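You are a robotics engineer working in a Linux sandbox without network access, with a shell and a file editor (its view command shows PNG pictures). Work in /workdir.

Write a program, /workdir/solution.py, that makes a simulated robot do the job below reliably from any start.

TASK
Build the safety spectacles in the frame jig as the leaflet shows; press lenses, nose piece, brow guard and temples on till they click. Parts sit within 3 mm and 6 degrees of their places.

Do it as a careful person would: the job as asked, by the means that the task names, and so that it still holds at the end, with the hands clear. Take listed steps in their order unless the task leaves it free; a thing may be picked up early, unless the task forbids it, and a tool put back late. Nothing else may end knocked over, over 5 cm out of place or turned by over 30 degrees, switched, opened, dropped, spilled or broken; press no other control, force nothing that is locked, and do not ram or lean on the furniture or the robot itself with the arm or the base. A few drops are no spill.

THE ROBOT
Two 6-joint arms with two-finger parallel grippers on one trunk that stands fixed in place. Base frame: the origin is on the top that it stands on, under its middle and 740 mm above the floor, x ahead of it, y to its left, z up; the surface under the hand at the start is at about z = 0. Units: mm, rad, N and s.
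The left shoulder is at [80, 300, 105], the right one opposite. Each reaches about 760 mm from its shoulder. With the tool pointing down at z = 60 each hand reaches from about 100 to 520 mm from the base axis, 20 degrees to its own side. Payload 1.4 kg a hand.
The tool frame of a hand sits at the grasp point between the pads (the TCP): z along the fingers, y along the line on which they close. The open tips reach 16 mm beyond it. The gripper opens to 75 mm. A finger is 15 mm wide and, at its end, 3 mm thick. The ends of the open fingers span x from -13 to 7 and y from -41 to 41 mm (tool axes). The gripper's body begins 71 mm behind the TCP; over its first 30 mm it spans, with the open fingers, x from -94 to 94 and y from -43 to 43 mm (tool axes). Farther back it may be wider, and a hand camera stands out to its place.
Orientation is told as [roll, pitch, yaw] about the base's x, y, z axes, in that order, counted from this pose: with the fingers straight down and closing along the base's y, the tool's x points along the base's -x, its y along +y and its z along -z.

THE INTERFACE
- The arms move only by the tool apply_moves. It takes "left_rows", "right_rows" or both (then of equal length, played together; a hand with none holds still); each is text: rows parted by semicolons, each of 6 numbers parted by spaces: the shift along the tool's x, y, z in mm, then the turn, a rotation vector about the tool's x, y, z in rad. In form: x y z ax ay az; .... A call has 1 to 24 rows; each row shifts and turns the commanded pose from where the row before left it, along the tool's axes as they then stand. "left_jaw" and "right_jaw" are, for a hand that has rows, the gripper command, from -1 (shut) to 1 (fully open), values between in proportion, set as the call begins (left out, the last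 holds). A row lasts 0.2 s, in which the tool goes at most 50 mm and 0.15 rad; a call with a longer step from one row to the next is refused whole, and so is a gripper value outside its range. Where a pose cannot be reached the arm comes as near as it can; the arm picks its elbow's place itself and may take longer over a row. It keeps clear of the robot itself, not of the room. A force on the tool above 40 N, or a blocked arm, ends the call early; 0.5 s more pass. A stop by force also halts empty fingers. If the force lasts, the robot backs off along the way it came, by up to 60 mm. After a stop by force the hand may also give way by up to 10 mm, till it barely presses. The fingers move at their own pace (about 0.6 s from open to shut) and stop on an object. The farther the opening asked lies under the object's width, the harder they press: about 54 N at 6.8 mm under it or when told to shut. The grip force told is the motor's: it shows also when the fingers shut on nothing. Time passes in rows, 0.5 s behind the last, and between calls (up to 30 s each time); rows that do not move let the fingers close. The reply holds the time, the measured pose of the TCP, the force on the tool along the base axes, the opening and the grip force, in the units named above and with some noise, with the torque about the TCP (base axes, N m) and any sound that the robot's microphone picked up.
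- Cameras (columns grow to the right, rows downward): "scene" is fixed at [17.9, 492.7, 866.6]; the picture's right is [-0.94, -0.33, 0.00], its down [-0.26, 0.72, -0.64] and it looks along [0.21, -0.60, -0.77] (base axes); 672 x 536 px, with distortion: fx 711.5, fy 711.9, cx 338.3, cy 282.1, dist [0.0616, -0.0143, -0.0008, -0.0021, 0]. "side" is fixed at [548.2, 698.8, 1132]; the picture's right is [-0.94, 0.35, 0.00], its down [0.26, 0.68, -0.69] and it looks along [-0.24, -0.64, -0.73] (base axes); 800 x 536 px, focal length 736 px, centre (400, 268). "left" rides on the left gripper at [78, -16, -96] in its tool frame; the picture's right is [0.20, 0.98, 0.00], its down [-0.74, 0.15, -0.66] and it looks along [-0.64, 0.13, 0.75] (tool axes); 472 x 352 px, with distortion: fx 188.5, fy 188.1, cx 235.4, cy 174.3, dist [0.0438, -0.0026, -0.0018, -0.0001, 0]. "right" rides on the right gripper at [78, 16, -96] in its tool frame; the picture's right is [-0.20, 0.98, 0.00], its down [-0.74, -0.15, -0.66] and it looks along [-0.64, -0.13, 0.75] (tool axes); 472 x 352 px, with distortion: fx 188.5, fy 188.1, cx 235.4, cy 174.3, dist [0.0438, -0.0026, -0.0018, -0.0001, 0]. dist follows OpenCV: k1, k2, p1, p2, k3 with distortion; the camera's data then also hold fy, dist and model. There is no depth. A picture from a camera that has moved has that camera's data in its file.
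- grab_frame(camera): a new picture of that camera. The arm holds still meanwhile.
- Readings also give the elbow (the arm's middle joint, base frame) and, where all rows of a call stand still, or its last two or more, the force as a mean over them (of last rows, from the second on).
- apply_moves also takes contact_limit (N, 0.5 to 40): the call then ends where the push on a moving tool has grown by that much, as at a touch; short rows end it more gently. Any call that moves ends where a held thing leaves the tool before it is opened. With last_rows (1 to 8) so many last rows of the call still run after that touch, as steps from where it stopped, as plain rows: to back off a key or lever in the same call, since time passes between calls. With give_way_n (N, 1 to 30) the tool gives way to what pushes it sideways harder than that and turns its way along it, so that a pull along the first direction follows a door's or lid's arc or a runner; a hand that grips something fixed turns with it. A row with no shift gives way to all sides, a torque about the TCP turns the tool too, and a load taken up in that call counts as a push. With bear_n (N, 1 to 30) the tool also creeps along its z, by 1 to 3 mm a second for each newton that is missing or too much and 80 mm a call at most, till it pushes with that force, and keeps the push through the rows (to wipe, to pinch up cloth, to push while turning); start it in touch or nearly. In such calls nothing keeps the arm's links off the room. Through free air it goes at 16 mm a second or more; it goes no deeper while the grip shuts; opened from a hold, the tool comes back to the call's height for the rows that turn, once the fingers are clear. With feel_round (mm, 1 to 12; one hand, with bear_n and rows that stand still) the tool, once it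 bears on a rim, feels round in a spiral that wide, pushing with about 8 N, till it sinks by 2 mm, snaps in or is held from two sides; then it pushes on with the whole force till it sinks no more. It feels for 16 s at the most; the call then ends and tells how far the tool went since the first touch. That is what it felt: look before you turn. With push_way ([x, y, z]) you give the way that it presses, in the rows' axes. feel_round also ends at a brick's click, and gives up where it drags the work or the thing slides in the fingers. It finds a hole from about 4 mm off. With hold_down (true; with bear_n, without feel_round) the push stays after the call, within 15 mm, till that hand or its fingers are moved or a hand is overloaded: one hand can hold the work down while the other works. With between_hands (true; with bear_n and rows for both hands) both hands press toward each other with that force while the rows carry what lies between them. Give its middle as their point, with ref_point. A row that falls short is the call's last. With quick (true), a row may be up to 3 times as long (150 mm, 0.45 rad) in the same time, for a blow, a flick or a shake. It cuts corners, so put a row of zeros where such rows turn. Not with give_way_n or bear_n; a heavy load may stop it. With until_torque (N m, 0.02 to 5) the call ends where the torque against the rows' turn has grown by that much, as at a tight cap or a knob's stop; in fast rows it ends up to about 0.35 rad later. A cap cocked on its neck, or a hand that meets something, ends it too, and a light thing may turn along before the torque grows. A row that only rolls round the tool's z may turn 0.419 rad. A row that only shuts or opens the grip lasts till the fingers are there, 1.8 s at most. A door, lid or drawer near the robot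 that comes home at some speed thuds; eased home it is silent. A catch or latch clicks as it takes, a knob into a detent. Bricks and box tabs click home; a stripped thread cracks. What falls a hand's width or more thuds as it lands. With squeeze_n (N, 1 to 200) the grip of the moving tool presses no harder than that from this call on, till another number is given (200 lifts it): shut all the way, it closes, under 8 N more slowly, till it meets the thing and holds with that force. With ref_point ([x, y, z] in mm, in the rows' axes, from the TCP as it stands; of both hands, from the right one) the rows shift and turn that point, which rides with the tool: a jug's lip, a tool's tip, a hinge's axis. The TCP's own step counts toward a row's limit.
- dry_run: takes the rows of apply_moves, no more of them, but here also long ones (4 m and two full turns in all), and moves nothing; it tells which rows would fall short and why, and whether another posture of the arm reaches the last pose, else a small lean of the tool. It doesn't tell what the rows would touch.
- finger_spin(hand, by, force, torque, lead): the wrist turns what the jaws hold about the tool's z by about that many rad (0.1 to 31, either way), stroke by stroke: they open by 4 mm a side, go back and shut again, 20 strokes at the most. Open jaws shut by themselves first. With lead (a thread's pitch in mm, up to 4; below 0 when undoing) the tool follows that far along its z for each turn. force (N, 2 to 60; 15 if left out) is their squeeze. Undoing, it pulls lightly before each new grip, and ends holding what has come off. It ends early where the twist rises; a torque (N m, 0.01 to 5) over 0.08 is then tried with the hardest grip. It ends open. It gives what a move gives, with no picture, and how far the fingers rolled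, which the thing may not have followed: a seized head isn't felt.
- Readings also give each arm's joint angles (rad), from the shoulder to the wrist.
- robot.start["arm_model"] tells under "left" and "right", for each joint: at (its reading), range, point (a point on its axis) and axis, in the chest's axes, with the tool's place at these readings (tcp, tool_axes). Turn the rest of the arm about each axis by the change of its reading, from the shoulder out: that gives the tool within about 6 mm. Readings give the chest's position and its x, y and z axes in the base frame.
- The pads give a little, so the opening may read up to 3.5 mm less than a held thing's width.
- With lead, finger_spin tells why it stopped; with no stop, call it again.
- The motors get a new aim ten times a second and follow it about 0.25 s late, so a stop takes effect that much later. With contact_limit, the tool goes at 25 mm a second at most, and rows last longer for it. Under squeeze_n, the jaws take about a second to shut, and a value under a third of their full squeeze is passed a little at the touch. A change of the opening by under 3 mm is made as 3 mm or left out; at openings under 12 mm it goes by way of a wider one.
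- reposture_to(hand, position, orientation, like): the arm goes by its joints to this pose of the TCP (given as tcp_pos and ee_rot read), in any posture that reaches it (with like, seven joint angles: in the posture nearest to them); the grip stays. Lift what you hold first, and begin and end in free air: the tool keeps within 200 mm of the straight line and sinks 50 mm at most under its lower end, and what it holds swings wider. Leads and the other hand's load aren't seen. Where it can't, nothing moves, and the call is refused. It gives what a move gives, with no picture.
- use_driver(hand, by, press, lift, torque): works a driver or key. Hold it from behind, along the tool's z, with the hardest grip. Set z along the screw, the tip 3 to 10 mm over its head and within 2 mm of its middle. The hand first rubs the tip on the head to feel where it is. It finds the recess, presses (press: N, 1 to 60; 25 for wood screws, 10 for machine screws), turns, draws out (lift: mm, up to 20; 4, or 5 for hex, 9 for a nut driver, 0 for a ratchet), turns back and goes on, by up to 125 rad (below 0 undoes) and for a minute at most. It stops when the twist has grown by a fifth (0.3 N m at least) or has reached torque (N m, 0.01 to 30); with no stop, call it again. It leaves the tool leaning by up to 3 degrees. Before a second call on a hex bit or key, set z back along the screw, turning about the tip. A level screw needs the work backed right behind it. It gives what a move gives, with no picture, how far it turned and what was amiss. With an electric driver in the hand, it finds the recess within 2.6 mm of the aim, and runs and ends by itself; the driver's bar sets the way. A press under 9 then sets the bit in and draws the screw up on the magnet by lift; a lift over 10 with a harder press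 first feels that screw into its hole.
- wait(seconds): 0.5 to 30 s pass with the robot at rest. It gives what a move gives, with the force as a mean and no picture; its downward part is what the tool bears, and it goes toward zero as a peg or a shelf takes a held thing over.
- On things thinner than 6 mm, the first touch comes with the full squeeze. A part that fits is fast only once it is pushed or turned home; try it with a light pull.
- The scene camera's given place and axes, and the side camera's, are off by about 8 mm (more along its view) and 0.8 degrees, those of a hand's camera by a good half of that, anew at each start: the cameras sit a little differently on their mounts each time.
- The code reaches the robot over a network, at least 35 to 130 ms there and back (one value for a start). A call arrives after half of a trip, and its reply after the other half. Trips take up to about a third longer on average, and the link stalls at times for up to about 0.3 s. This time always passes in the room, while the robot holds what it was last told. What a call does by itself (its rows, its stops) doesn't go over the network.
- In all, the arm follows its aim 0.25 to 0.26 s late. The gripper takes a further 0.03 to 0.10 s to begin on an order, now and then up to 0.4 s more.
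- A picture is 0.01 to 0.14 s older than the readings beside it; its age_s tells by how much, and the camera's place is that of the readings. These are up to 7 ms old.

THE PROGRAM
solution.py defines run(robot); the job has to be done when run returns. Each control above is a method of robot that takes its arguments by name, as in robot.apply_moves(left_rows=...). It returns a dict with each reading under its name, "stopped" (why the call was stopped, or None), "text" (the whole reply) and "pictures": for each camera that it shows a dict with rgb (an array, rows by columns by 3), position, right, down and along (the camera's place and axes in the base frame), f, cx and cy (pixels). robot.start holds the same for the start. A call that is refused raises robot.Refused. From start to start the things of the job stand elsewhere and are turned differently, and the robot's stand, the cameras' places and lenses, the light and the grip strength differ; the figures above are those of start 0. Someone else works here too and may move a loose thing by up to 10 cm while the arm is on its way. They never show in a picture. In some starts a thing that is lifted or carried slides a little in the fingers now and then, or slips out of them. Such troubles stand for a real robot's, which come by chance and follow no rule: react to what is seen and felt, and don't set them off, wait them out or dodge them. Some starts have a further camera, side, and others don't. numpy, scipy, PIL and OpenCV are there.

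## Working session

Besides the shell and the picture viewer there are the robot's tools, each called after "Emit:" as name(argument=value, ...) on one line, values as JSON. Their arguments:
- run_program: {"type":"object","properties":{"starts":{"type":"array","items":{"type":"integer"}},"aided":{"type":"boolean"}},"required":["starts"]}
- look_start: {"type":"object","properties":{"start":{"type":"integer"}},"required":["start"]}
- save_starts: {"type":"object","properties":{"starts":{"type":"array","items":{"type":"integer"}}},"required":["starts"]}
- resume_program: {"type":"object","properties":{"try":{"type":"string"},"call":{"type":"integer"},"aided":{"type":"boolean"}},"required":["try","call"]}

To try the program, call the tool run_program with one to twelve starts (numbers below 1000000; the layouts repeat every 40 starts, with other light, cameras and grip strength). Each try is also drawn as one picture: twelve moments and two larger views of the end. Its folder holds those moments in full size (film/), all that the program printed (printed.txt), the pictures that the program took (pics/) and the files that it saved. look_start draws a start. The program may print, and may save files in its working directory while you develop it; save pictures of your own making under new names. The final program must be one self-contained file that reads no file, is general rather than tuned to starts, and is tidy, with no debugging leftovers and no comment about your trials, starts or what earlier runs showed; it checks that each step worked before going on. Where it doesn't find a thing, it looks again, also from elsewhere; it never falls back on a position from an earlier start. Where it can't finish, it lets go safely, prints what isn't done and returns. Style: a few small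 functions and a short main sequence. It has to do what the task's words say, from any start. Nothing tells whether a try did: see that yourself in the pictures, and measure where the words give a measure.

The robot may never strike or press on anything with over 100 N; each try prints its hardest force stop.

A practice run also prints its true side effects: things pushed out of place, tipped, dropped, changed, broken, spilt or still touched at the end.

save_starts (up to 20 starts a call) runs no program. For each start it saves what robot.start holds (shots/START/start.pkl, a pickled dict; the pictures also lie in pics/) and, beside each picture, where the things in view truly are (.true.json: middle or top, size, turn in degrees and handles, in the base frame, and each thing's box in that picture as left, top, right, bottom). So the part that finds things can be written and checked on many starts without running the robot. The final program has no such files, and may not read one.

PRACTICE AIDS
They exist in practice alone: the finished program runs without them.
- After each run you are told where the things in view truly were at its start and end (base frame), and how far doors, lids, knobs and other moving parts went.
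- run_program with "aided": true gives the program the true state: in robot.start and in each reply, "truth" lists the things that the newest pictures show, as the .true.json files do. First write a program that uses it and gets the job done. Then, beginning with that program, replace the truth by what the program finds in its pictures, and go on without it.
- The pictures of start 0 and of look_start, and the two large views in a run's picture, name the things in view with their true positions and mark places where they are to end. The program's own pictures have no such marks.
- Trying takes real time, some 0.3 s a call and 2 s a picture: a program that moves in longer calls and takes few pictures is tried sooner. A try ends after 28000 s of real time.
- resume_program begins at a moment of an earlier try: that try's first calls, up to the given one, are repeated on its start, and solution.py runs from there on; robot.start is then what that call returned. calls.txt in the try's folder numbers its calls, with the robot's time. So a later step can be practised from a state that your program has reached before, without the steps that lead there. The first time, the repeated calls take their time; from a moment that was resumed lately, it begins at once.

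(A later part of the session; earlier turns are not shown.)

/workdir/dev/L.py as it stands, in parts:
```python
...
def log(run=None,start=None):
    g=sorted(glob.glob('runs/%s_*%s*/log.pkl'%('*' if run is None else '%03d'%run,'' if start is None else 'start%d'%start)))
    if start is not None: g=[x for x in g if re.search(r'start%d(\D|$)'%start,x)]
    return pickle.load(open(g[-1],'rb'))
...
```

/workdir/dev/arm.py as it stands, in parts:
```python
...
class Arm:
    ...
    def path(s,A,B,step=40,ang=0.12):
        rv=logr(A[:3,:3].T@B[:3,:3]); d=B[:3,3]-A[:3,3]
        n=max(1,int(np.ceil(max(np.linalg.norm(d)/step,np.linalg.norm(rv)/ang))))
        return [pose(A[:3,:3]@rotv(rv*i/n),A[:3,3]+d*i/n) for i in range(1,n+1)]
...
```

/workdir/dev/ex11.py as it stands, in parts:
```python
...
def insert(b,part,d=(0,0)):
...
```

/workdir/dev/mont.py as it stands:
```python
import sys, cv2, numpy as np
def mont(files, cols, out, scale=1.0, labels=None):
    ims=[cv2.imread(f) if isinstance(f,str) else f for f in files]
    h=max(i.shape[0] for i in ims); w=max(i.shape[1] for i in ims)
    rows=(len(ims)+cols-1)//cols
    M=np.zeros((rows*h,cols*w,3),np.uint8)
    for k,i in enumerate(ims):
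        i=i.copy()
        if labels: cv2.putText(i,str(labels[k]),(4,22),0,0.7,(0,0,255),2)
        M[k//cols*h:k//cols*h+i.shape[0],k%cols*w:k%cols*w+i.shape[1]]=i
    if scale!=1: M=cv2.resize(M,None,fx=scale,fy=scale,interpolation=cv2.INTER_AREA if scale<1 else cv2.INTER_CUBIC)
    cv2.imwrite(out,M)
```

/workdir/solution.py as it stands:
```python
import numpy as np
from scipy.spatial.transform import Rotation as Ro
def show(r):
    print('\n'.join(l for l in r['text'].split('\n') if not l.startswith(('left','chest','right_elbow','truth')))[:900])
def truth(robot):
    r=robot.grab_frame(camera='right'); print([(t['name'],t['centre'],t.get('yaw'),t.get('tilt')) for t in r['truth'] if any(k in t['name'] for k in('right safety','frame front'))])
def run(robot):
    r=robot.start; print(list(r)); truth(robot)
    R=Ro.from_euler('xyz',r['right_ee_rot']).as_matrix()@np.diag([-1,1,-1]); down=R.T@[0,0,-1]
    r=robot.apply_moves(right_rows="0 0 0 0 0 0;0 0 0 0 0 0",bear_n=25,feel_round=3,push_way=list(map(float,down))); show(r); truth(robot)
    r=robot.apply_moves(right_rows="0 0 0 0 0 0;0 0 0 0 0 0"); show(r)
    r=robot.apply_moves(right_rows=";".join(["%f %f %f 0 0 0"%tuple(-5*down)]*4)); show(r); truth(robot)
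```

```bash
cd /workdir; cat src/f_look.py
```

```text
# ---------------------------------------------------------------- looking

def hidden(bench, view, without=None):
    """What the robot and the fitted parts cover in a view."""
    things = [(part.shape.solids, part.place) for part in bench.parts if part.fitted and part is not without]
    things += [(MAST, np.eye(4))] if view.camera[2, 3] > 600 else []
    balls = []
    for arm in (bench.right, bench.left):
        things.append((finger_solids(arm.opening()) + palm_solids(arm.opening()), arm.tool()))
        things += [(arm.load.shape.solids, arm.tool() @ arm.held)] if arm.load and arm.load is not without else []
        (centres,), radii = arm.body(arm.angles(), 0)
        balls += zip(carry(inv(view.camera), centres[:21]), radii)
    mask = view.mask(things)
    for centre, radius in balls:
        if centre[2] > 3 * radius:
            size = FINE * view.focal[0] * radius / centre[2]
            cv2.circle(mask, view.spots(centre[None])[0].astype(int), int(size), 1, -1)
    return mask


def viewpoints(bench, arm, point, distance, toward=(0, 0, -1), spread=0.35):
    """Clear joint angles from which the hand's camera sees a point over the fingers, in about the direction toward."""
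    ray = np.array([-0.3, -0.06 * np.sign(arm.eye[1, 3]), 0.95])
    back = inv(pose(Rotation.align_vectors([ray], [(0, 0, 1)])[0].as_matrix(), arm.eye[:3, 3] + distance * ray))
    along = pose(Rotation.align_vectors([toward], [(0, 0.01, 1)])[0].as_matrix(), point)
    leans = sorted(bench.dice.normal(0, spread, (300, 2)), key=norm)
    angles, room = arm.solve([along @ twist(turn(z=bench.dice.uniform(0, 360)), np.r_[0, 0, 0, lean, 0]) @ back
                              for lean in leans])
    angles = angles[room > 0.08][:80]
    return angles[bench.room(arm, angles, arm.opening()) > 15] if len(angles) else angles


def look_at(bench, arm, point, distance, toward=(0, 0, -1), spread=0.35, unlike=()):
    """A view of a point from about so far, if possible from elsewhere than the views in unlike."""
    for wider in (1, 1.15, 1.3, 1.6):
        options = viewpoints(bench, arm, point, distance * wider, toward, spread * wider ** 2)
        if len(options):
            costs = norm(options - arm.angles(), axis=1) + np.arange(len(options)) / 8
            for view in unlike:
                costs -= np.minimum(norm((arm.chain(options)[0] @ arm.eye - view.camera)[:, :3, 3], axis=1), 100) / 6
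            bench.travel(arm, options[np.argmin(costs)])
            return arm.look()
    raise Trouble("no clear place to look from")


def find_eye(arm):
    """Learns where the camera truly sits from its picture of the open fingers."""
    view, opening = arm.look(), arm.opening()
    view.camera = arm.eye
    sight = view, view.mask([(palm_solids(opening), np.eye(4))])
    fit = best_fit(Shape(finger_solids(opening), GREY), [sight], np.eye(4), trust(6, 0.3), 5)
    print("eye", arm.side, fmt(fit.place), round(fit.quality, 2))  #D
    arm.eye = inv(fit.place) @ arm.eye if fit.quality > 0.7 else arm.eye
    return fit.quality > 0.7


def fixed_views(bench):
    """Views from the fixed cameras, set right by the frame once that is found."""
    for camera in sorted(set(bench.robot.start["pictures"]) - {"left", "right"}):
        picture = bench.robot.grab_frame(camera=camera)["pictures"][camera]
        view = View(picture, camera_pose(picture))
        if bench.frame is not None:
            fit = best_fit(FRAME, [(view, hidden(bench, view))], bench.frame, trust(15, 0.8), 15)
            view.camera = bench.frame @ inv(fit.place) @ view.camera if fit.quality > 0.7 else view.camera
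        yield view


def overviews(bench):
    """Views of the bench: from the fixed cameras, then from the right hand at one place after another."""
    yield from fixed_views(bench)
    for reach, bearing in product((260, 400, 170), (25, -15, 55, 5, -45, 40)):
        point = np.r_[bench.right.pivots[0, :2], 0] + carry(turn(z=bearing), (reach, 0, 0))
        try:
            yield look_at(bench, bench.right, point, 250)
        except Trouble:
            continue


def spot_frame(bench, view):
    fits = spot(view, hidden(bench, view), FRAME, UPRIGHT, lambda point: 100 < point[0] < 480 and abs(point[1]) < 500)
    return fits[0].place if fits and fits[0].quality > 0.6 and fits[0].misfit < 0.12 else None


def find_frame(bench):
    for view in overviews(bench):
        place = spot_frame(bench, view)
        if place is not None:
            bench.frame = shift(*place[:2, 3]) @ turn(z=np.degrees(np.arctan2(place[1, 0], place[0, 0])))
            return
    raise Trouble("the frame is not to be seen")


def calibrate(bench, arm, count, distance):
    """Learns the errors of an arm's joint readings from views of the frame; the right arm also fixes its place."""
    seen, used, first = [], [arm.angles()], bench.frame
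    scales = np.r_[[0.04] * 6, 2, 2, 2, [20, 20, 0.05] if arm is bench.right else [0.1, 0.1, 0.001]]

    def adopt(values):
        offset = (arm.home - arm.tool(arm.zero + values[:6]))[:3, 3] + values[6:9]
        arm.correct(values[:6], offset)
        bench.frame = twist(first, np.r_[values[9:11], 0, 0, 0, values[11]])

    def misses(shares):
        adopt(shares * scales)
        cameras = arm.chain([readings + arm.bias for readings, _ in seen])[0] @ arm.eye
        steps = gap(cameras @ np.array([local for _, local in seen]) @ shift(z=25), bench.frame @ shift(z=25))
        return np.r_[(steps * [1, 1, 1, 150, 100, 150]).ravel(), shares]

    for attempt in range(count + 8):
        options = viewpoints(bench, arm, carry(bench.frame, (0, 0, 25)), distance + 10 * attempt % 70, spread=0.45)
        if len(options):
            novelty = norm((options[:, None] - used) * [3, 2, 2, 2, 2, 1], axis=2).min(1)
            used.append(options[np.argmax(novelty) if seen else 0])
            bench.travel(arm, used[-1])
            view = arm.look()
            guess = bench.frame if len(seen) > 1 else spot_frame(bench, view)
            fit = best_fit(FRAME, [(view, hidden(bench, view))], bench.frame if guess is None else guess, trust(15, 5), 6)
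            print("cal", fmt(fit.place, bench.frame), round(fit.quality, 2), fit.count)  #D
            if fit.quality > 0.7 and fit.count > 150:
                seen.append((view.readings, inv(view.camera) @ fit.place))
                result = least_squares(misses, np.zeros(12), loss="soft_l1").x
                adopt(result * scales)
        if len(seen) == count:
            print("bias", arm.side, arm.bias * 1e3, arm.offset, fmt(bench.frame), np.std(misses(result)[:-12].reshape(-1, 6), 0))  #D
            return
    raise Trouble("the frame is not to be seen from the hand")


def spot_part(bench, part, view, shunned=(), quality=0.45):
    """Fits of a part to what a view shows on the bench, away from shunned points."""
    def allowed(point):
        x, y, _ = carry(inv(bench.frame), point)
        return -340 < x < 430 and -290 < y < 205

    cover = hidden(bench, view, part)
    if part.shape.paint in (BLACK, NAVY_AND_ORANGE):
        cover |= view.mask([(FRAME.solids, bench.frame)])
    return [fit for fit in spot(view, cover, part.shape, part.ways_to_lie(), allowed)
            if fit.quality > quality and fit.misfit < 0.13
            and all(norm((carry(fit.place, part.shape.middle) - point)[:2]) > 25 for point in shunned)]


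def search(bench, parts, shunned=()):
    """Finds roughly where parts are."""
    for view in overviews(bench):
        for part in parts:
            taken = [twin.middle() for twin in bench.twins(part) if twin.place is not None]
            fits = spot_part(bench, part, view, [*shunned, *taken]) if part.place is None else []
            if fits:
                bench.note(part, fits[0].place)
                print("found", part.name, part.middle(), round(fits[0].quality, 2), round(fits[0].misfit, 3))  #D
        if all(part.place is not None for part in parts):
            return
    raise Trouble("not to be seen: " + ", ".join(part.name for part in parts if part.place is None))


def refit(bench, view, part, place, mm, degrees):
    """The fit of a part, known within so many mm and degrees, to a view."""
    fit = best_fit(part.shape, [(view, hidden(bench, view, part))], place, trust(mm, degrees), 2.5)
    print("  refit", bench.robot.n, part.name, fmt(fit.place, place), round(fit.quality, 2), fit.count)  #D
    snap(bench, [view], part, fit.place)  #D
    return fit


def fit_loose(bench, part, view, guesses):
    """The fit of a part that may lean on something, to a view and a second one from elsewhere."""
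    sights = [(view, hidden(bench, view, part))]
    second = look_at(bench, bench.right, carry(guesses[0], part.shape.middle), 150, spread=0.5, unlike=[view])
    sights.append((second, hidden(bench, second, part)))
    ray = view.camera[:3, 3] - guesses[0][:3, 3]
    leans = [(0, 0), (0.4, 0), (-0.4, 0), (0, 0.4), (0, -0.4)][:5 if part.shape is NOSE else 1]
    fits = [Fit(part.shape, sights, guess, trust(10, 30), (10, 6, 4, 2), twist(guess, np.r_[ray / ray[2] * up, lean, 0]))
            for guess, lean, up in product(guesses, leans, (0, 7))]
    fit = max(fits, key=lambda fit: fit.count * fit.quality)
    fit = Fit(part.shape, sights, fit.place, trust(10, 30), (3, 2, 2))
    print("  loose", bench.robot.n, part.name, carry(fit.place, part.shape.middle), fit.place[2, :3], round(fit.quality, 2), fit.count)  #D
    snap(bench, [view, second], part, fit.place)  #D
    return fit


def close_look(bench, part, kind, view):
    """The fit of a kind of part to a view of where the part should be, or None."""
    fits = [fit for fit in spot_part(bench, kind, view, quality=0.3)
            if norm(carry(fit.place, kind.shape.middle) - part.middle()) < (35 if part.stands() else 150)]
    print("locate", kind.name, " ".join(f"{f.quality:.2f}/{f.misfit:.3f}/{f.count}" for f in fits))  #D
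    if fits:
        fit = (refit(bench, view, kind, fits[0].place, [5, 5, 3], 2) if part.stands()
               else fit_loose(bench, kind, view, [fit.place for fit in fits[:3]]))
        return fit if fit.quality > 0.55 else None


def locate(bench, part):
    """Finds from close by just how a part lies; where it is not, searches again."""
    shunned, views = [], []
    for _ in range(8):
        if part.place is None:
            search(bench, [part], shunned)
        side = part.place[:3, 0] * np.sign(part.place[1, 0]) * (part.stands() and part.entry > 8)
        views.append(look_at(bench, bench.right, part.middle(), 150, (0, 0, -1) - 0.7 * side, unlike=views))
        kinds = [part] + [twin for twin in bench.twins(part)
                          if twin.shape is not part.shape and not (twin.handled or part.handled)]
        fits = {kind: close_look(bench, part, kind, views[-1]) for kind in kinds}
        kind = max(kinds, key=lambda kind: fits[kind].quality * fits[kind].count if fits[kind] else 0)
        if kind is not part:
            part.place, views = kind.place, []
        if fits[kind]:
            bench.note(kind, fits[kind].place)
            if kind is part:
                return
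        elif len(views) > 1:
            shunned, views, part.place = shunned + [part.middle()], [], None
    raise Trouble(f"the {part.name} is not to be seen from close by")


def sight_frame(bench, view):
    """Notes where the frame is by a view; the joints' play makes it seem to move a little."""
    fit = best_fit(FRAME, [(view, hidden(bench, view))], bench.frame, trust([3, 3, 1], 0.5), 2)
    print("  frame", bench.robot.n, fmt(fit.place), round(fit.quality, 2), fit.count)  #D
    if fit.quality < 0.5:
        raise Trouble("the frame is not as expected")
    bench.frame = fit.place
    for part in bench.parts:
        part.place = bench.frame @ part.seat if part.fitted else part.place


MEETING = shift(270, -60, 150) @ turn(y=-25, z=10) @ DOWN


def inspect(bench, part):
    """Learns from both hands' cameras just how the part sits in the right hand."""
    right, left = bench.right, bench.left
    bench.travel(right, right.reach(MEETING))
    for _ in range(3):
        tool, opening = right.tool(), right.opening()
        side = look_at(bench, left, carry(tool, (0, 0, 15)), 165, (0.1, -1, 0.15), 0.12)
        cover = [(finger_solids(left.opening()) + palm_solids(left.opening()), side.tool), (palm_solids(opening), tool)]
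        hand = best_fit(Shape(finger_solids(opening), GREY), [(side, side.mask(cover))], tool, trust(5, 1), 6)
        side.camera = tool @ inv(hand.place) @ side.camera
        views = [side, right.look()]
        fit = best_fit(part.shape, [(view, hidden(bench, view, part)) for view in views], tool @ right.held, trust(4, 8), 3)
        print("  inspect", bench.robot.n, "hand", fmt(hand.place, tool), round(hand.quality, 2), "part", fmt(fit.place, tool @ right.held), round(fit.quality, 2), fit.count)  #D
        snap(bench, views, part, fit.place)  #D
        if hand.quality > 0.6 and fit.quality > 0.5:
            right.held = inv(tool) @ fit.place
            bench.park(left)
            return
    bench.park(left)
    raise Trouble(f"the {part.name} is not as expected in the hand")
```

```bash
cd /workdir; cat src/g_job.py; cat dev/harness.py dev/build.py dev/cmp.py dev/tt.py dev/sn.py dev/L.py
```

```text
# ---------------------------------------------------------------- taking parts

def usable(bench, arm, part, place, grips, lift, slack):
    """The cost of each grip in which the arm can hold the part at a place and lift it; inf where it can't."""
    costs = np.full(len(grips), np.inf)
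    tools = place @ np.array([grip.tool for grip in grips])
    steep = np.flatnonzero(tools[:, 2, 2] < -0.3)
    if len(steep):
        (low, room), (high, high_room) = arm.solve(tools[steep]), arm.solve(shift(z=lift) @ tools[steep])
        for k, start, end, spare in zip(steep, low, high, np.minimum(room, high_room)):
            clear = spare > 0.05 and bench.room(arm, np.linspace(start, end, 3), grips[k].width + slack, part).min()
            if clear > 0.5:
                costs[k] = grips[k].cost + np.degrees(np.arccos(-tools[k, 2, 2])) / 12 + 0.1 / spare + 2 / clear
    return costs


def seat_costs(bench, part):
    place = bench.frame @ part.seat @ shift(z=min(part.entry, 2.65))
    return usable(bench, bench.right, part, place, part.grips, part.entry + 14, 4)


def table_costs(bench, part, place, grips):
    return usable(bench, bench.right, part, place, grips, 25, 10)


def widest(bench, arm, angles, width, part):
    """The widest opening about a part that the things around leave room for."""
    return width + next((slack for slack in (40, 28, 18) if bench.room(arm, [angles], width + slack, part)[0] > 2), 10)


def close_on(arm, part, place, grip):
    arm.jaws(0, part.squeeze)
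    print("  closed", arm.robot.n, arm.side, arm.opening(), "miss", fmt(arm.tool(), place @ grip.tool))  #D
    if not 0.4 * grip.width < arm.opening() < grip.width + 3:
        arm.jaws(grip.width + 14)
        arm.glide(arm.tool() @ shift(z=-25))
        raise Trouble(f"the fingers missed the {part.name}")
    held = inv(arm.tool()) @ place
    off = gap(held @ grip.tool @ TIPS, TIPS)
    arm.load, arm.held = part, TIPS @ twist(np.eye(4), -off * [0, 1, 0, 1, 0, 1]) @ inv(TIPS) @ held


def pick(bench, part, grip):
    """Takes a part up from where it lies."""
    arm = bench.right
    goal = arm.reach(part.place @ grip.tool)
    arm.jaws(widest(bench, arm, goal, grip.width, part))
    for height in (25, 9):
        tips = part.place @ grip.tool @ TIPS
        hover = arm.landing(arm.reach(part.place @ grip.tool), TIPS, tips[2, 3] + height)
        if height > 20:
            bench.travel(arm, hover)
        else:
            arm.glide(arm.tool(hover))
        fit = refit(bench, arm.look(), part, part.place, [3, 3, 1.5], [1, 1, 3] if part.stand else 3)
        if fit.quality < 0.5 or apart(fit.place, part.place)[0] > 10:
            arm.rise(20)
            raise Trouble(f"the {part.name} is not where it was")
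        part.place = fit.place
    tips = part.place @ grip.tool @ TIPS
    arm.line_up(TIPS, tips, 0.7)
    arm.land(TIPS, tips[2, 3])
    for _ in range(4):
        rest = arm.landing(arm.angles(), TIPS, tips[2, 3]) - arm.angles()
        if abs(rest[1]) > 0.0025:
            arm.nudge(SHOULDER * rest)
    place, part.place, part.handled = part.place, None, True
    close_on(arm, part, place, grip)
    arm.rise(25)


def let_go(bench, arm):
    part, arm.load = arm.load, None
    arm.jaws(widest(bench, arm, arm.angles(), arm.opening(), part))


def put_down(bench, part, place):
    arm = bench.right
    bench.travel(arm, arm.reach(shift(z=22) @ place @ inv(arm.held)))
    arm.glide(place @ inv(arm.held), 4)
    part.place = arm.tool() @ arm.held
    let_go(bench, arm)
    arm.rise(25)


def free_places(bench, part, rests):
    """Poses of the part on free table, in easy reach of the right hand."""
    base, blocks = np.r_[bench.right.pivots[0, :2], 0], bench.blocks(part)
    for _ in range(150):
        point = base + carry(turn(z=bench.dice.uniform(-40, 70)), (bench.dice.uniform(210, 380), 0, 0))
        if clearance([box for box in blocks if box[1][:2].min() < 1000], point[None] + (0, 0, 5)) > 30 + norm(part.shape.high):
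            yield shift(*point) @ turn(z=bench.dice.uniform(0, 360)) @ rests[bench.dice.integers(len(rests))]


def turn_on_table(bench, part, costs, wanted):
    """Sets the part down again so that a wanted grip gets at it. Tells whether there is such a way."""
    grips = [grip for grip, cost in zip(part.grips, costs) if cost < np.inf]
    plans = []
    for place in free_places(bench, part, part.rests[:1]):
        first = table_costs(bench, part, shift(z=1) @ place, grips) + costs[costs < np.inf]
        if first.min() < np.inf:
            plans.append((first.min() + 2 * table_costs(bench, part, place, wanted).min(), grips[first.argmin()], place))
            if sum(plan[0] < np.inf for plan in plans) > 5:
                break
    cost, grip, place = min(plans, key=lambda plan: plan[0], default=(np.inf, None, None))
    if cost < np.inf:
        pick(bench, part, grip)
        put_down(bench, part, place)
    return cost < np.inf


def between_hands(held, width, grips):
    """How far a hand that takes a part in each of the grips stays from the hand that holds it."""
    points, radii = hand_balls(width + 12)
    giving = points[None], radii
    tools = held @ np.array([grip.tool for grip in grips])
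    room = np.zeros(len(grips))
    for each in {grip.width for grip in grips}:
        alike, (points, radii) = np.array([grip.width == each for grip in grips]), hand_balls(each + 24)
        room[alike] = np.min([between_bodies((carry(tools[alike] @ shift(z=-back), points), radii), giving)
                              for back in (0, 20)], 0)
    return room


def meeting(bench, part, giver, held, width, grip):
    """The giver's joint angles at which the other hand can best take the part in a grip, or None."""
    taker, dice = bench.other(giver), bench.dice
    places = np.array([pose(axes, MEETING[:3, 3] + dice.uniform([-30, -20, -20], [50, 80, 40]))
                       for axes in Rotation.random(4000, random_state=dice).as_matrix()])
    for arm, tool in ((giver, inv(held)), (taker, grip.tool)):
        places = places[(places @ tool)[:, :3, 2] @ np.r_[(MEETING[:3, 3] - arm.pivots[0])[:2] / 500, -0.7] > 0.3]
    if len(places):
        (giving, a), (taking, b) = giver.solve(places @ inv(held)), taker.solve(places @ grip.tool)
        waiting, c = taker.solve(places @ grip.tool @ shift(z=-35))
        spare = np.min([a, b, c, giver.solve(places @ inv(held) @ shift(z=-35))[1]], 0)
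        for k in [k for k in np.argsort(-spare) if spare[k] > 0.15][:30]:
            bare = giver.body(giving[k], width + 12, loaded=False)
            if (bench.room(taker, [taking[k], waiting[k]], grip.width + 24, part, bare).min() > 3
                    and bench.room(giver, [giving[k]], width, part, taker.body(taker.parked, 0, False))[0] > 10):
                return giving[k]
    return None


def hand_over(bench, part, giver, grip):
    taker = bench.other(giver)
    angles = meeting(bench, part, giver, giver.held, giver.opening(), grip)
    if angles is None:
        raise Trouble(f"no way to pass the {part.name} from hand to hand")
    bench.travel(giver, angles)
    taker.jaws(grip.width + 24)
    place = giver.tool() @ giver.held
    bench.travel(taker, taker.reach(place @ grip.tool @ shift(z=-35)))
    for back, mm in ((14, 6), (0, 3)):
        fit = refit(bench, taker.look(), part, place, mm, mm)
        if fit.quality < 0.5:
            raise Trouble(f"the {part.name} is not as expected in the hand")
        place = fit.place
        taker.glide(place @ grip.tool @ shift(z=-back), 5)
    close_on(taker, part, place, grip)
    let_go(bench, giver)
    giver.glide(giver.tool() @ shift(z=-35))
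    bench.park(giver)


def turn_in_the_air(bench, part, costs, wanted):
    """Passes the part to the left hand and takes it back in a wanted grip."""
    plans, seconds = [], part.grips[::len(part.grips) // 600 + 1]
    for first in [part.grips[k] for k in np.argsort(costs) if costs[k] < np.inf][:4]:
        rooms = between_hands(inv(first.tool), first.width, seconds)
        for k in [k for k in bench.dice.permutation(len(seconds)) if rooms[k] > 6][:60]:
            room = np.minimum(between_hands(inv(seconds[k].tool), seconds[k].width, wanted), rooms[k])
            plans += [(first.cost + seconds[k].cost + third.cost + 30 / each + bench.dice.uniform(0, 2),
                       first, seconds[k], third) for third, each in zip(wanted, room) if each > 6]
    for _, first, second, third in sorted(plans, key=lambda plan: plan[0])[:80]:
        passes = (bench.right, first, second), (bench.left, second, third)
        if all(meeting(bench, part, arm, inv(old.tool), old.width, new) is not None for arm, old, new in passes):
            print("  plan", len(plans), _, *[f"{(g.tool @ TIPS)[:3, 3]} z{g.tool[:3, 2]} x{g.tool[:3, 0]}" for g in (first, second, third)])  #D
            pick(bench, part, first)
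            for giver, _, grip in passes:
                hand_over(bench, part, giver, grip)
            return
    raise Trouble(f"no way to turn the {part.name}")


def fetch(bench, part):
    """Gets the part into the right hand in a grip that suits its seat."""
    at_seat = seat_costs(bench, part)
    wanted = [grip._replace(cost=cost) for grip, cost in zip(part.grips, at_seat) if cost < at_seat.min() + 2]
    for _ in range(4):
        locate(bench, part)
        here = table_costs(bench, part, part.place, part.grips)
        print(part.name, "grips", np.isfinite(here).sum(), np.isfinite(at_seat).sum(), "best", (here / 2 + at_seat).min(), at_seat.min())  #D
        if not np.isfinite(here).any() or not wanted:
            raise Trouble(f"no way to grip the {part.name}")
        if (here / 2 + at_seat).min() < ROUGH:
            return pick(bench, part, part.grips[np.argmin(here / 2 + at_seat)])
        if part.shape is not NOSE or not turn_on_table(bench, part, here, wanted):
            return turn_in_the_air(bench, part, here, wanted)
    raise Trouble(f"the {part.name} would not lie right")


# ---------------------------------------------------------------- fitting parts

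def height(bench, part):
    """How far the held part is over its seat."""
    return (inv(bench.frame @ part.seat) @ bench.right.tool() @ bench.right.held)[2, 3]


def sight(bench, part):
    """Looks where the frame is, and that the part has not slid in the fingers."""
    arm = bench.right
    view = arm.look()
    sight_frame(bench, view)
    snap(bench, [view], part, view.tool @ arm.held)  #D
    print("   off", fmt(arm.tool() @ arm.held, bench.frame @ part.seat))  #D


def engage(bench, part):
    """Lowers the held part onto its peg or into its rim."""
    arm = bench.right
    seat = bench.frame @ part.seat
    bench.travel(arm, arm.reach(seat @ shift(z=part.entry + 15) @ inv(arm.held)))
    sight(bench, part)
    for x, y in ((0, 0), (0, 0), (0, 1.2), (0, -1.2), (1.2, 0), (-1.2, 0)):
        seat = bench.frame @ part.seat
        goal = arm.reach(seat @ shift(z=part.entry) @ inv(arm.held))
        arm.glide(arm.tool(arm.landing(goal, arm.held, seat[2, 3] + part.entry + 6)), 4)
        for _ in range(3):
            before = bench.frame @ part.seat
            arm.line_up(arm.held, before @ shift(x, y, part.entry), 0.25)
            sight(bench, part)
            if norm((bench.frame @ part.seat - before)[:2, 3]) < 0.4:
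                break
        level = (bench.frame @ part.seat)[2, 3] + part.entry
        arm.land(arm.held, level - 3)
        state(bench, part, "landed")  #D
        arm.land(arm.held, level - 6)
        state(bench, part, "landed")  #D
        if height(bench, part) < part.entry - 2.5 or part.entry < 3:
            return
        sight(bench, part)  #D
        arm.rise(8)
    raise Trouble(f"the {part.name} does not find its seat")


def press(bench, part, rider):
    """Presses harder and harder till the part clicks. Tells whether it did."""
    arm, heard, start = bench.right, bench.right.snaps, bench.right.angles()
    for force in (7, 13, 19, 24, 29, 34):
        arm.push(start, rider, force)
        state(bench, part, force, rider)  #D
        if arm.snaps > heard or (arm.tool(start) @ rider - arm.tool() @ rider)[2, 3] > 16:
            break
    arm.play([arm.angles()] * 3)
    return arm.snaps > heard


def press_with_tips(bench, part, point):
    arm = bench.right
    arm.rise(part.shape.high[2] + 8)
    arm.jaws(0)
    sight_frame(bench, arm.look())
    goal = bench.frame @ part.seat @ shift(*point)
    goal[:3, :3] = arm.tool()[:3, :3]
    arm.glide(shift(z=5) @ goal @ inv(TIPS), 5)
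    arm.line_up(TIPS, goal, 1)
    arm.land(TIPS, goal[2, 3] - 2)
    return press(bench, part, TIPS)


def fit(bench, part):
    """Puts the held part on its seat and presses it home."""
    arm, heard = bench.right, bench.right.snaps
    engage(bench, part)
    if part.entry > 8:
        arm.glide(bench.frame @ part.seat @ shift(z=-3) @ inv(arm.held), 2.5)
        state(bench, part, "down")  #D
    if part.clicks and part.entry > 3 and arm.snaps == heard:
        arm.jaws(0)
        press(bench, part, arm.held)
    sight(bench, part)  #D
    let_go(bench, arm)
    part.place, part.fitted = bench.frame @ part.seat, True
    if part.clicks and arm.snaps == heard and part.shape is not TEMPLE:
        press_with_tips(bench, part, (0, 0, 5 if part.entry < 3 else 13))
    arm.rise(part.entry + 20)
    print("FITTED", part.name, arm.snaps - heard)  #D


# ---------------------------------------------------------------- the job

def prepare(bench):
    """Clears the hands, learns the cameras' and joints' errors, and finds the frame and the parts."""
    right, left = bench.right, bench.left
    for arm in (right, left):
        arm.glide(shift(z=50) @ arm.tool() @ turn(y=-12), 30)
        for _ in range(4):
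            if find_eye(arm):
                break
            arm.glide(shift(x=-30, z=10) @ arm.tool() @ turn(y=-8, z=20), 30)
    bench.park(left)
    find_frame(bench)
    calibrate(bench, right, 7, 175)
    bench.park(right)
    search(bench, bench.parts[6:] + bench.parts[:6])
    bench.unseen = []
    for part in bench.parts[6:]:
        locate(bench, part)
    bench.park(right)
    calibrate(bench, left, 3, 230)
    bench.park(left)


def recover(bench, part):
    """Backs the hands off after a trouble, and notes whether the part is still held."""
    for arm in (bench.right, bench.left):
        if arm.load and arm.opening() < 0.7:
            arm.load = arm.held = part.place = None


def mount(bench, part):
    for _ in range(3):
        try:
            if not bench.right.load:
                fetch(bench, part)
            inspect(bench, part)
            return fit(bench, part)
        except Trouble as trouble:
            print("TROUBLE", bench.robot.n, trouble)
            recover(bench, part)
    if bench.right.load or bench.left.load: raise Trouble("stuck")  #D


def run(robot):
    bench = Bench(robot)
    prepare(bench)
    for part in bench.parts:
        mount(bench, part)
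    bench.park(bench.right)
import pickle, time, traceback
np.set_printoptions(precision=2,suppress=True,linewidth=170)
LOG=[]
class Rec:
    def __init__(s,robot): s._r=robot; s.start=robot.start; s.Refused=robot.Refused; s.truth={}; s.n=0; s.see(robot.start)
    def see(s,rep):
        for t in rep.get('truth') or []: s.truth[t['name']+(str(round(t['centre'][0]/30)) if t['name'] in('click temple',) else '')]=t
    def __getattr__(s,k):
        def call(**kw):
            rep=getattr(s._r,k)(**kw); s.see(rep); s.n+=1; s.last=rep
            LOG.append(dict(kind=k,n=s.n,kw=kw,rep=rep)); return rep
        return call
def note(tag,**kw): LOG.append(dict(kind='note',tag=tag,**kw))
def fmt(T,ref=np.eye(4)): return gap(inv(ref)@T,np.eye(4))*[1,1,1,57.3,57.3,57.3]
def snap(b,views,part,place,tag=''):
    note('snap',views=[dict(camera=v.camera,rgb=v.rgb.clip(0,255).astype(np.uint8),f=v.focal[0],fy=v.focal[1],cx=v.centre[0],cy=v.centre[1],dist=v.lens) for v in views],n=b.robot.n,part=part and part.name,place=place,frame=b.frame,
         hands=[(a.opening(),a.tool()) for a in (b.right,b.left)],label=tag)
def state(b,part,tag,rider=None):
    R=b.right; rider=R.held if rider is None else rider; print('    ',tag,b.robot.n,fmt(R.tool()@rider,b.frame@part.seat)[:3 if rider is TIPS else 6],'F',R.reply['right_wrist_force'],'w',R.opening())
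_run=globals().get('run')
def run(robot):
    r=Rec(robot); LOG.append(dict(kind='start',rep=robot.start)); t=time.process_time()
    try: globals().get('main',_run)(r)
    except Exception: print(traceback.format_exc()[-1500:])
    finally: pickle.dump(LOG,open('log.pkl','wb')); print('cpu %.0f s, %d pics'%(time.process_time()-t,sum(e['kind']=='grab_frame' for e in LOG)))
import sys,glob,re
src=''.join(open(f).read() for f in sorted(glob.glob('src/*.py')))
if sys.argv[1:]==['final']:
    src='\n'.join(l for l in src.split('\n') if not l.endswith('#D'))
else:
    src+='\n'+open('dev/harness.py').read()+''.join(open(f'dev/{a}.py').read() for a in sys.argv[1:])
open('solution.py','w').write(src)
"""estimated part pose relative to the frame against truth, at each snap"""
from L import *
exec(open('dev/tr.py').read())
L=log(int(sys.argv[1]),int(sys.argv[2])); P={p.name:p for p in all_parts()}; F=None; last={}
for e in L:
    if 'rep' in e:
        tr=e['rep'].get('truth') or []
        if tr: last=tr
        if any(t['name']=='frame front' for t in tr): F=true_frame(tr)
    if e['kind']=='note' and e['tag']=='snap' and e['part'] and (len(sys.argv)<4 or any(a in e['part'] for a in sys.argv[3:])):
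        p=P[e['part']]; ts=[t for t in last if t['name']==NAMES.get(p.name,'click temple')]
        if not ts: continue
        est=carry(inv(e['frame'])@e['place'],p.shape.middle); t=min(ts,key=lambda t:norm(carry(inv(F),t['centre'])-est)); tr=carry(inv(F),t['centre'])
        print(e['n'],e['part'],len(e['views']),'true',tr,'est-true',est-tr,'tilt',t['tilt'],'%.0f'%np.degrees(np.arccos(e['place'][2,2])))
"""truth of a thing relative to the frame through a run: RUN START name"""
from L import *
exec(open('dev/tr.py').read())
L=log(int(sys.argv[1]),int(sys.argv[2])); F=None; old=None
for e in L:
    if 'rep' in e:
        tr=e['rep'].get('truth') or []
        if any(t['name']=='frame front' for t in tr): F=true_frame(tr)
        if F is None: continue
        now=[(t['name'][:11],*np.round(carry(inv(F),t['centre']),1).tolist(),t.get('yaw'),t.get('tilt'),t.get('foot_top_z')) for t in tr if any(a in t['name'] for a in sys.argv[3:]) and norm(carry(inv(F),t['centre'])[:2])<90]
        if now and now!=old: print(e.get('n'),*now,'F',F[:2,3],round(np.degrees(np.arctan2(F[1,0],F[0,0])))); old=now
"""montage of snaps: python dev/sn.py RUN START [zoom=Z] [n1 n2 ..|list]"""
from L import *
L=log(int(sys.argv[1]),int(sys.argv[2])); N=notes(L,'snap'); P={p.name:p for p in all_parts()}; ims=[]; lab=[]; A=sys.argv[3:]; z=2.5; W=380; bare='bare' in A
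for a in A:
    if a.startswith('zoom='): z=float(a[5:])
if 'list' in A: print([(e['n'],e['part'],len(e['views']),e['label']) for e in N]); sys.exit()
want=[]
for a in A:
    if a[0].isdigit(): want+=list(range(int(a.split('-')[0]),int(a.split('-')[-1])+1))
for e in N:
    if e['n'] not in want: continue
    for p in e['views']:
        v=View(p,p['camera']); sh=P[e['part']].shape if e['part'] else FRAME; c=v.project(carry(e['place'],[sh.middle*[1,1,0 if e['part'] else 1]+[0,0,5]]))[0]
        M=np.array([[z,0,W/2-z*c[0]],[0,z,W/2-z*c[1]]]); im=cv2.warpAffine(p['rgb'][...,::-1],M,(W,W),flags=cv2.INTER_CUBIC); im=(255*(im/255.)**.7).astype(np.uint8)
        hid=v.mask([(finger_solids(w),T) for w,T in e['hands']]); w,T=e['hands'][0]
        for s_,pl,col,h in((sh,e['place'],(0,0,255),hid),(Shape(FRAME.solids+HINGE[1:2]+mirrored(HINGE[1:2])+JIG[2:]),e['frame'],(0,255,0),hid|v.mask([(sh.solids,e['place'])])),(Shape(finger_solids(w),spacing=3),T,(255,255,0),hid*0)):
            for u in ([] if bare else v.outline(s_,pl,h)[1]): x,y=np.round(M@[*u,1]).astype(int); cv2.rectangle(im,(x,y),(x+1,y),col,-1)
        ims.append(im); lab.append(f"{e['n']} {e['label']}")
mont(ims,min(4,len(ims)),'v/s.png',1,lab)
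import sys,glob,pickle,re,os,json; sys.path.insert(0,'dev')
exec(''.join(open(f).read() for f in sorted(glob.glob('src/*.py'))))
from mont import mont
np.set_printoptions(precision=2,suppress=True,linewidth=170)
def log(run=None,start=None):
    g=sorted(glob.glob('runs/%s_*%s*/log.pkl'%('*' if run is None else '%03d'%run,'' if start is None else 'start%d'%start)))
    if start is not None: g=[x for x in g if re.search(r'start%d(\D|$)'%start,x)]
    return pickle.load(open(g[-1],'rb'))
class Still:
    def __init__(s,st): s.start=st
def notes(L,tag): return [e for e in L if e['kind']=='note' and e['tag']==tag]
def fmt(T,ref=np.eye(4)): return gap(inv(ref)@T,np.eye(4))*[1,1,1,57.3,57.3,57.3]
def fitsize(im,w,h): s=min(w/im.shape[1],h/im.shape[0]); return cv2.resize(im,None,fx=s,fy=s,interpolation=cv2.INTER_AREA if s<1 else cv2.INTER_CUBIC)
```

View /workdir/start0/pics/000_scene.png

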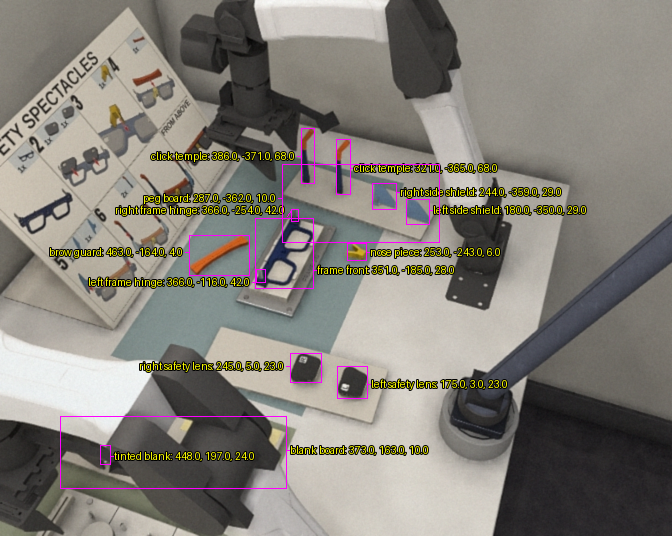

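```bash
cd /workdir; cat dev/tr.py dev/fake.py; python - <<'E'
import sys; sys.path.insert(0,'dev')
from L import *
L=log(17,0)
for t in L[0]['rep']['truth']: print(t)
E
ls runs/017_start0 runs/017_start0/film
```

```text
NAMES={'right lens':'right safety lens','left lens':'left safety lens','nose piece':'nose piece','brow guard':'brow guard','right shield':'right side shield','left shield':'left side shield'}
def true_frame(things):
    t=[t for t in things if t['name']=='frame front'][0]; return shift(*t['centre'][:2])@turn(z=t['yaw'])
def true_place(part,things):
    if 'temple' in part.name:
        ts=sorted({tuple(t['centre']):t for t in things if t['name']=='click temple' and t['foot_top_z'][0]<20}.values(),key=lambda t:t['centre'][0])
        if not ts: return None
        t=ts[-1 if 'right' in part.name else 0]; R=turn(z=t['yaw']-180)
    else:
        ts=[t for t in things if t['name']==NAMES[part.name]]
        if not ts: return None
        t=ts[0]; R=turn(z=t['yaw'])@turn(x=t['tilt'] if 'guard' in part.name else 0)
    return shift(*t['centre'])@R@shift(*-part.shape.middle)
"""Kinematic stand-in with flat-shaded pictures, to catch bugs: python dev/fake.py START"""
from L import *
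import runpy
exec(open('dev/tr.py').read())
COL={'lens':(45,45,48),'nose':(190,160,20),'guard':(215,90,25),'shield':(100,125,160),'temple':(25,35,80)}
class Fake:
    class Refused(Exception): pass
    def __init__(s,n):
        s.st=pickle.load(open(f'shots/{n}/start.pkl','rb')); s.things=[t for f in sorted(glob.glob(f'shots/{n}/pics/*.true.json')) for t in json.load(open(f))['things']]
        s.arms={h:Arm(Still(s.st),h) for h in('left','right')}; s.T={h:a.reading() for h,a in s.arms.items()}; s.q={h:a.angles() for h,a in s.arms.items()}; s.w={h:75. for h in s.T}; s.C=dict(s.T)
        if not any(t['name']=='frame front' for t in s.things):
            h=[t for t in s.things if 'hinge' in t['name']][0]; s.things.append(dict(name='frame front',centre=[h['pivot'][0]-15,h['pivot'][1]+(69 if 'right' in h['name'] else -69),28],yaw=-90))
        s.F=true_frame(s.things); s.parts=all_parts(); s.hold={}; s.t=0; s.sound=''
        for p in s.parts: p.place=true_place(p,s.things)
        if s.parts[1].place is None: s.parts[1].place=s.parts[0].place@shift(y=-70)
        for k,y in((5,-65),(7,70),(6,135)): s.parts[k].place=s.parts[4].place@shift(y=y)
        s.stand={p.name:p.place for p in s.parts}
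        s.start=dict(s.st); s.start.update(s.reply()); s.start['pictures']={c:s.pic(c) for c in s.st['pictures']}
    def reply(s):
        r=dict(stopped=None,text=s.sound,time_s=s.t,truth=s.things,pictures={})
        if s.sound: r['heard']=s.sound
        s.sound=''
        for h,T in s.T.items():
            q=s.q[h]; r.update({h+'_tcp_pos':T[:3,3].copy(),h+'_ee_rot':Rotation.from_matrix((T@DOWN)[:3,:3]).as_euler('xyz'),h+'_joint angles':np.r_[q[:2],0,q[2:]],h+'_gripper_width':s.w[h],h+'_gripper_force':0,h+'_wrist_force':[0,0,0],h+'_mean force':[0,0,0]})
        return r
    def pic(s,c):
        p=dict(s.st['pictures'][c]); C=s.T[c]@s.arms[c].mount if c in s.T else camera_pose(p); p['dist']=[0]*5
        p.update(position=C[:3,3],right=C[:3,0],down=C[:3,1],along=C[:3,2]); v=View(p,C); im=np.full(v.rgb.shape,(190,190,185),np.float32)
        items=[(FRAME.solids+HINGE+mirrored(HINGE),s.F,(25,35,80),1e9)]+[(q.shape.solids,q.place,[v for k,v in COL.items() if k in q.name][0],norm(carry(q.place,q.shape.middle)-C[:3,3])) for q in s.parts]
        items+=[(finger_solids(s.w[h])+palm_solids(s.w[h]),s.T[h],(35,35,35),-(h==c)) for h in s.T]
        for so,pl,col,_ in sorted(items,key=lambda i:-i[3]):
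            m=cv2.resize(np.roll(v.mask([(so,pl)]),(2,2),(0,1)).astype(np.float32),tuple(v.size),interpolation=cv2.INTER_AREA)[...,None]; im=im*(1-m)+m*col
        p['rgb']=cv2.GaussianBlur(im,(0,0),.6).astype(np.uint8); return p
    def grab_frame(s,camera): return dict(pictures={camera:s.pic(camera)},text='',stopped=None)
    def wait(s,seconds): return s.reply()
    def apply_moves(s,**k):
        for h in s.T:
            if h+'_rows' not in k: continue
            if h+'_jaw' in k:
                w=(k[h+'_jaw']+1)*37.5; got=None
                for p in s.parts:
                    P=carry(inv(s.T[h])@p.place,p.shape.points); P=P[(P[:,2]<16)&(P[:,2]>-20)&(P[:,0]<8)&(P[:,0]>-5-.86*(16-P[:,2]))&(abs(P[:,1])<s.w[h]/2+1)]
                    if len(P) and np.ptp(P[:,1])>w and not p.fitted: got=p; w=np.ptp(P[:,1])
                s.w[h]=w; old=s.hold.pop(h,(None,))[0]
                if got: s.hold[h]=got,inv(s.T[h])@got.place
                elif old and not any(x[0] is old for x in s.hold.values()):
                    for seat in [old.seat]+([shift(x=-2*old.seat[0,3])@old.seat] if 'temple' in old.name else []):
                        if apart(old.place,s.F@seat)[0]<6: old.place=s.F@seat; old.fitted=True
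            rows=[np.array(r.split(),float) for r in k[h+'_rows'].split(';')]; assert len(rows)<=24
            for r in rows:
                assert norm(r[:3])<=50 and norm(r[3:])<=.15; s.C[h]=s.C[h]@twist(np.eye(4),r); s.t+=.2; old=s.q[h],s.T[h]
                q,room=s.arms[h].solve(s.C[h],s.q[h]); s.q[h]=np.clip(s.q[h],q[0]-DRAG,q[0]+DRAG); s.T[h]=s.arms[h].tool(s.q[h])
                low=carry(s.T[h],(1.4,0,16)); hp=s.hold.get(h)
                if hp and (s.T[h]@hp[1])[2,3]<hp[0].seat[2,3] and norm((s.T[h]@hp[1]-s.F@hp[0].seat)[:2,3])<15 or not hp and s.w[h]<1 and low[2]<29:
                    s.q[h],s.T[h]=old
                    if q[0][1]-s.q[h][1]>.06: s.sound='snap'
                if room[0]<-.005 and room[0]>-1 and (np.minimum(q[0]-s.arms[h].limits[:,0],s.arms[h].limits[:,1]-q[0])<0).any(): print('FAKE: out of reach',h,q,room)
            if h in s.hold: s.hold[h][0].place=s.T[h]@s.hold[h][1]
        s.t+=.5; return s.reply()
if __name__=='__main__':
    g=runpy.run_path('solution.py')
    for n in sys.argv[1:]:
        os.chdir('/workdir'); r=Fake(int(n)); os.chdir('/tmp'); print('== start',n); g['run'](r); print('time',r.t)
{'name': 'left side shield', 'centre': [180.0, -350.0, 29.0], 'size': [10.0, 41.0, 42.0], 'yaw': -95.0, 'tilt': 0, 'foot_top_z': [8.0, 50.0]}
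{'name': 'right side shield', 'centre': [244.0, -359.0, 29.0], 'size': [10.0, 41.0, 42.0], 'yaw': -95.0, 'tilt': 0, 'foot_top_z': [8.0, 50.0]}
{'name': 'left safety lens', 'centre': [175.0, 3.0, 23.0], 'size': [46.0, 36.0, 6.0], 'yaw': -87.0, 'tilt': 0, 'foot_top_z': [20.0, 26.0]}
{'name': 'right safety lens', 'centre': [245.0, 5.0, 23.0], 'size': [46.0, 36.0, 6.0], 'yaw': -87.0, 'tilt': 0, 'foot_top_z': [20.0, 26.0]}
{'name': 'nose piece', 'centre': [253.0, -243.0, 6.0], 'size': [23.0, 27.0, 12.0], 'yaw': 81.0, 'tilt': 0, 'foot_top_z': [0.0, 12.0]}
{'name': 'brow guard', 'centre': [463.0, -164.0, 4.0], 'size': [104.0, 8.0, 19.0], 'yaw': -119.0, 'tilt': 90, 'foot_top_z': [0.0, 8.0]}
{'name': 'click temple', 'centre': [321.0, -365.0, 68.0], 'size': [7.0, 25.0, 120.0], 'yaw': 85.0, 'tilt': 0, 'foot_top_z': [8.0, 129.0]}
{'name': 'click temple', 'centre': [386.0, -371.0, 68.0], 'size': [7.0, 25.0, 120.0], 'yaw': 85.0, 'tilt': 0, 'foot_top_z': [8.0, 129.0]}
{'name': 'right frame hinge', 'centre': [366.0, -254.0, 42.0], 'moves': 'turns', 'axis': [-1.0, 0.0, 0.0], 'pivot': [366.0, -254.0, 34.0], 'now': 0.0, 'shut_open': [0.0, 80.0]}
{'name': 'tinted blank', 'centre': [363.0, 197.0, 24.0], 'size': [55.0, 55.0, 8.0], 'yaw': -70.0, 'tilt': 0, 'foot_top_z': [20.0, 28.0]}
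{'name': 'tinted blank', 'centre': [448.0, 197.0, 24.0], 'size': [55.0, 55.0, 8.0], 'yaw': -140.0, 'tilt': 0, 'foot_top_z': [20.0, 28.0]}
{'name': 'frame front', 'centre': [351.0, -185.0, 28.0], 'size': [148.0, 50.0, 11.0], 'yaw': -90.0, 'tilt': 0, 'foot_top_z': [22.0, 33.0]}
{'name': 'blank board', 'centre': [373.0, 163.0, 10.0], 'size': [132.0, 270.0, 20.0], 'yaw': -90.0, 'tilt': 0, 'foot_top_z': [0.0, 20.0]}
{'name': 'peg board', 'centre': [287.0, -362.0, 10.0], 'size': [90.0, 260.0, 20.0], 'yaw': -95.0, 'tilt': 0, 'foot_top_z': [0.0, 20.0]}
{'name': 'tinted blank', 'centre': [278.0, 197.0, 24.0], 'size': [55.0, 55.0, 8.0], 'yaw': -10.0, 'tilt': 0, 'foot_top_z': [20.0, 28.0]}
{'name': 'left frame hinge', 'centre': [366.0, -116.0, 42.0], 'moves': 'turns', 'axis': [1.0, 0.0, 0.0], 'pivot': [366.0, -116.0, 34.0], 'now': 0.0, 'shut_open': [0.0, 80.0]}
runs/017_start0:
calls.txt
film
film.png
log.pkl
pics
printed.txt
solution.py

runs/017_start0/film:
00_0s.png
01_22s.png
02_49s.png
03_69s.png
04_107s.png
05_140s.png
06_166s.png
07_208s.png
08_274s.png
09_336s.png
10_399s.png
11_477s.png
```

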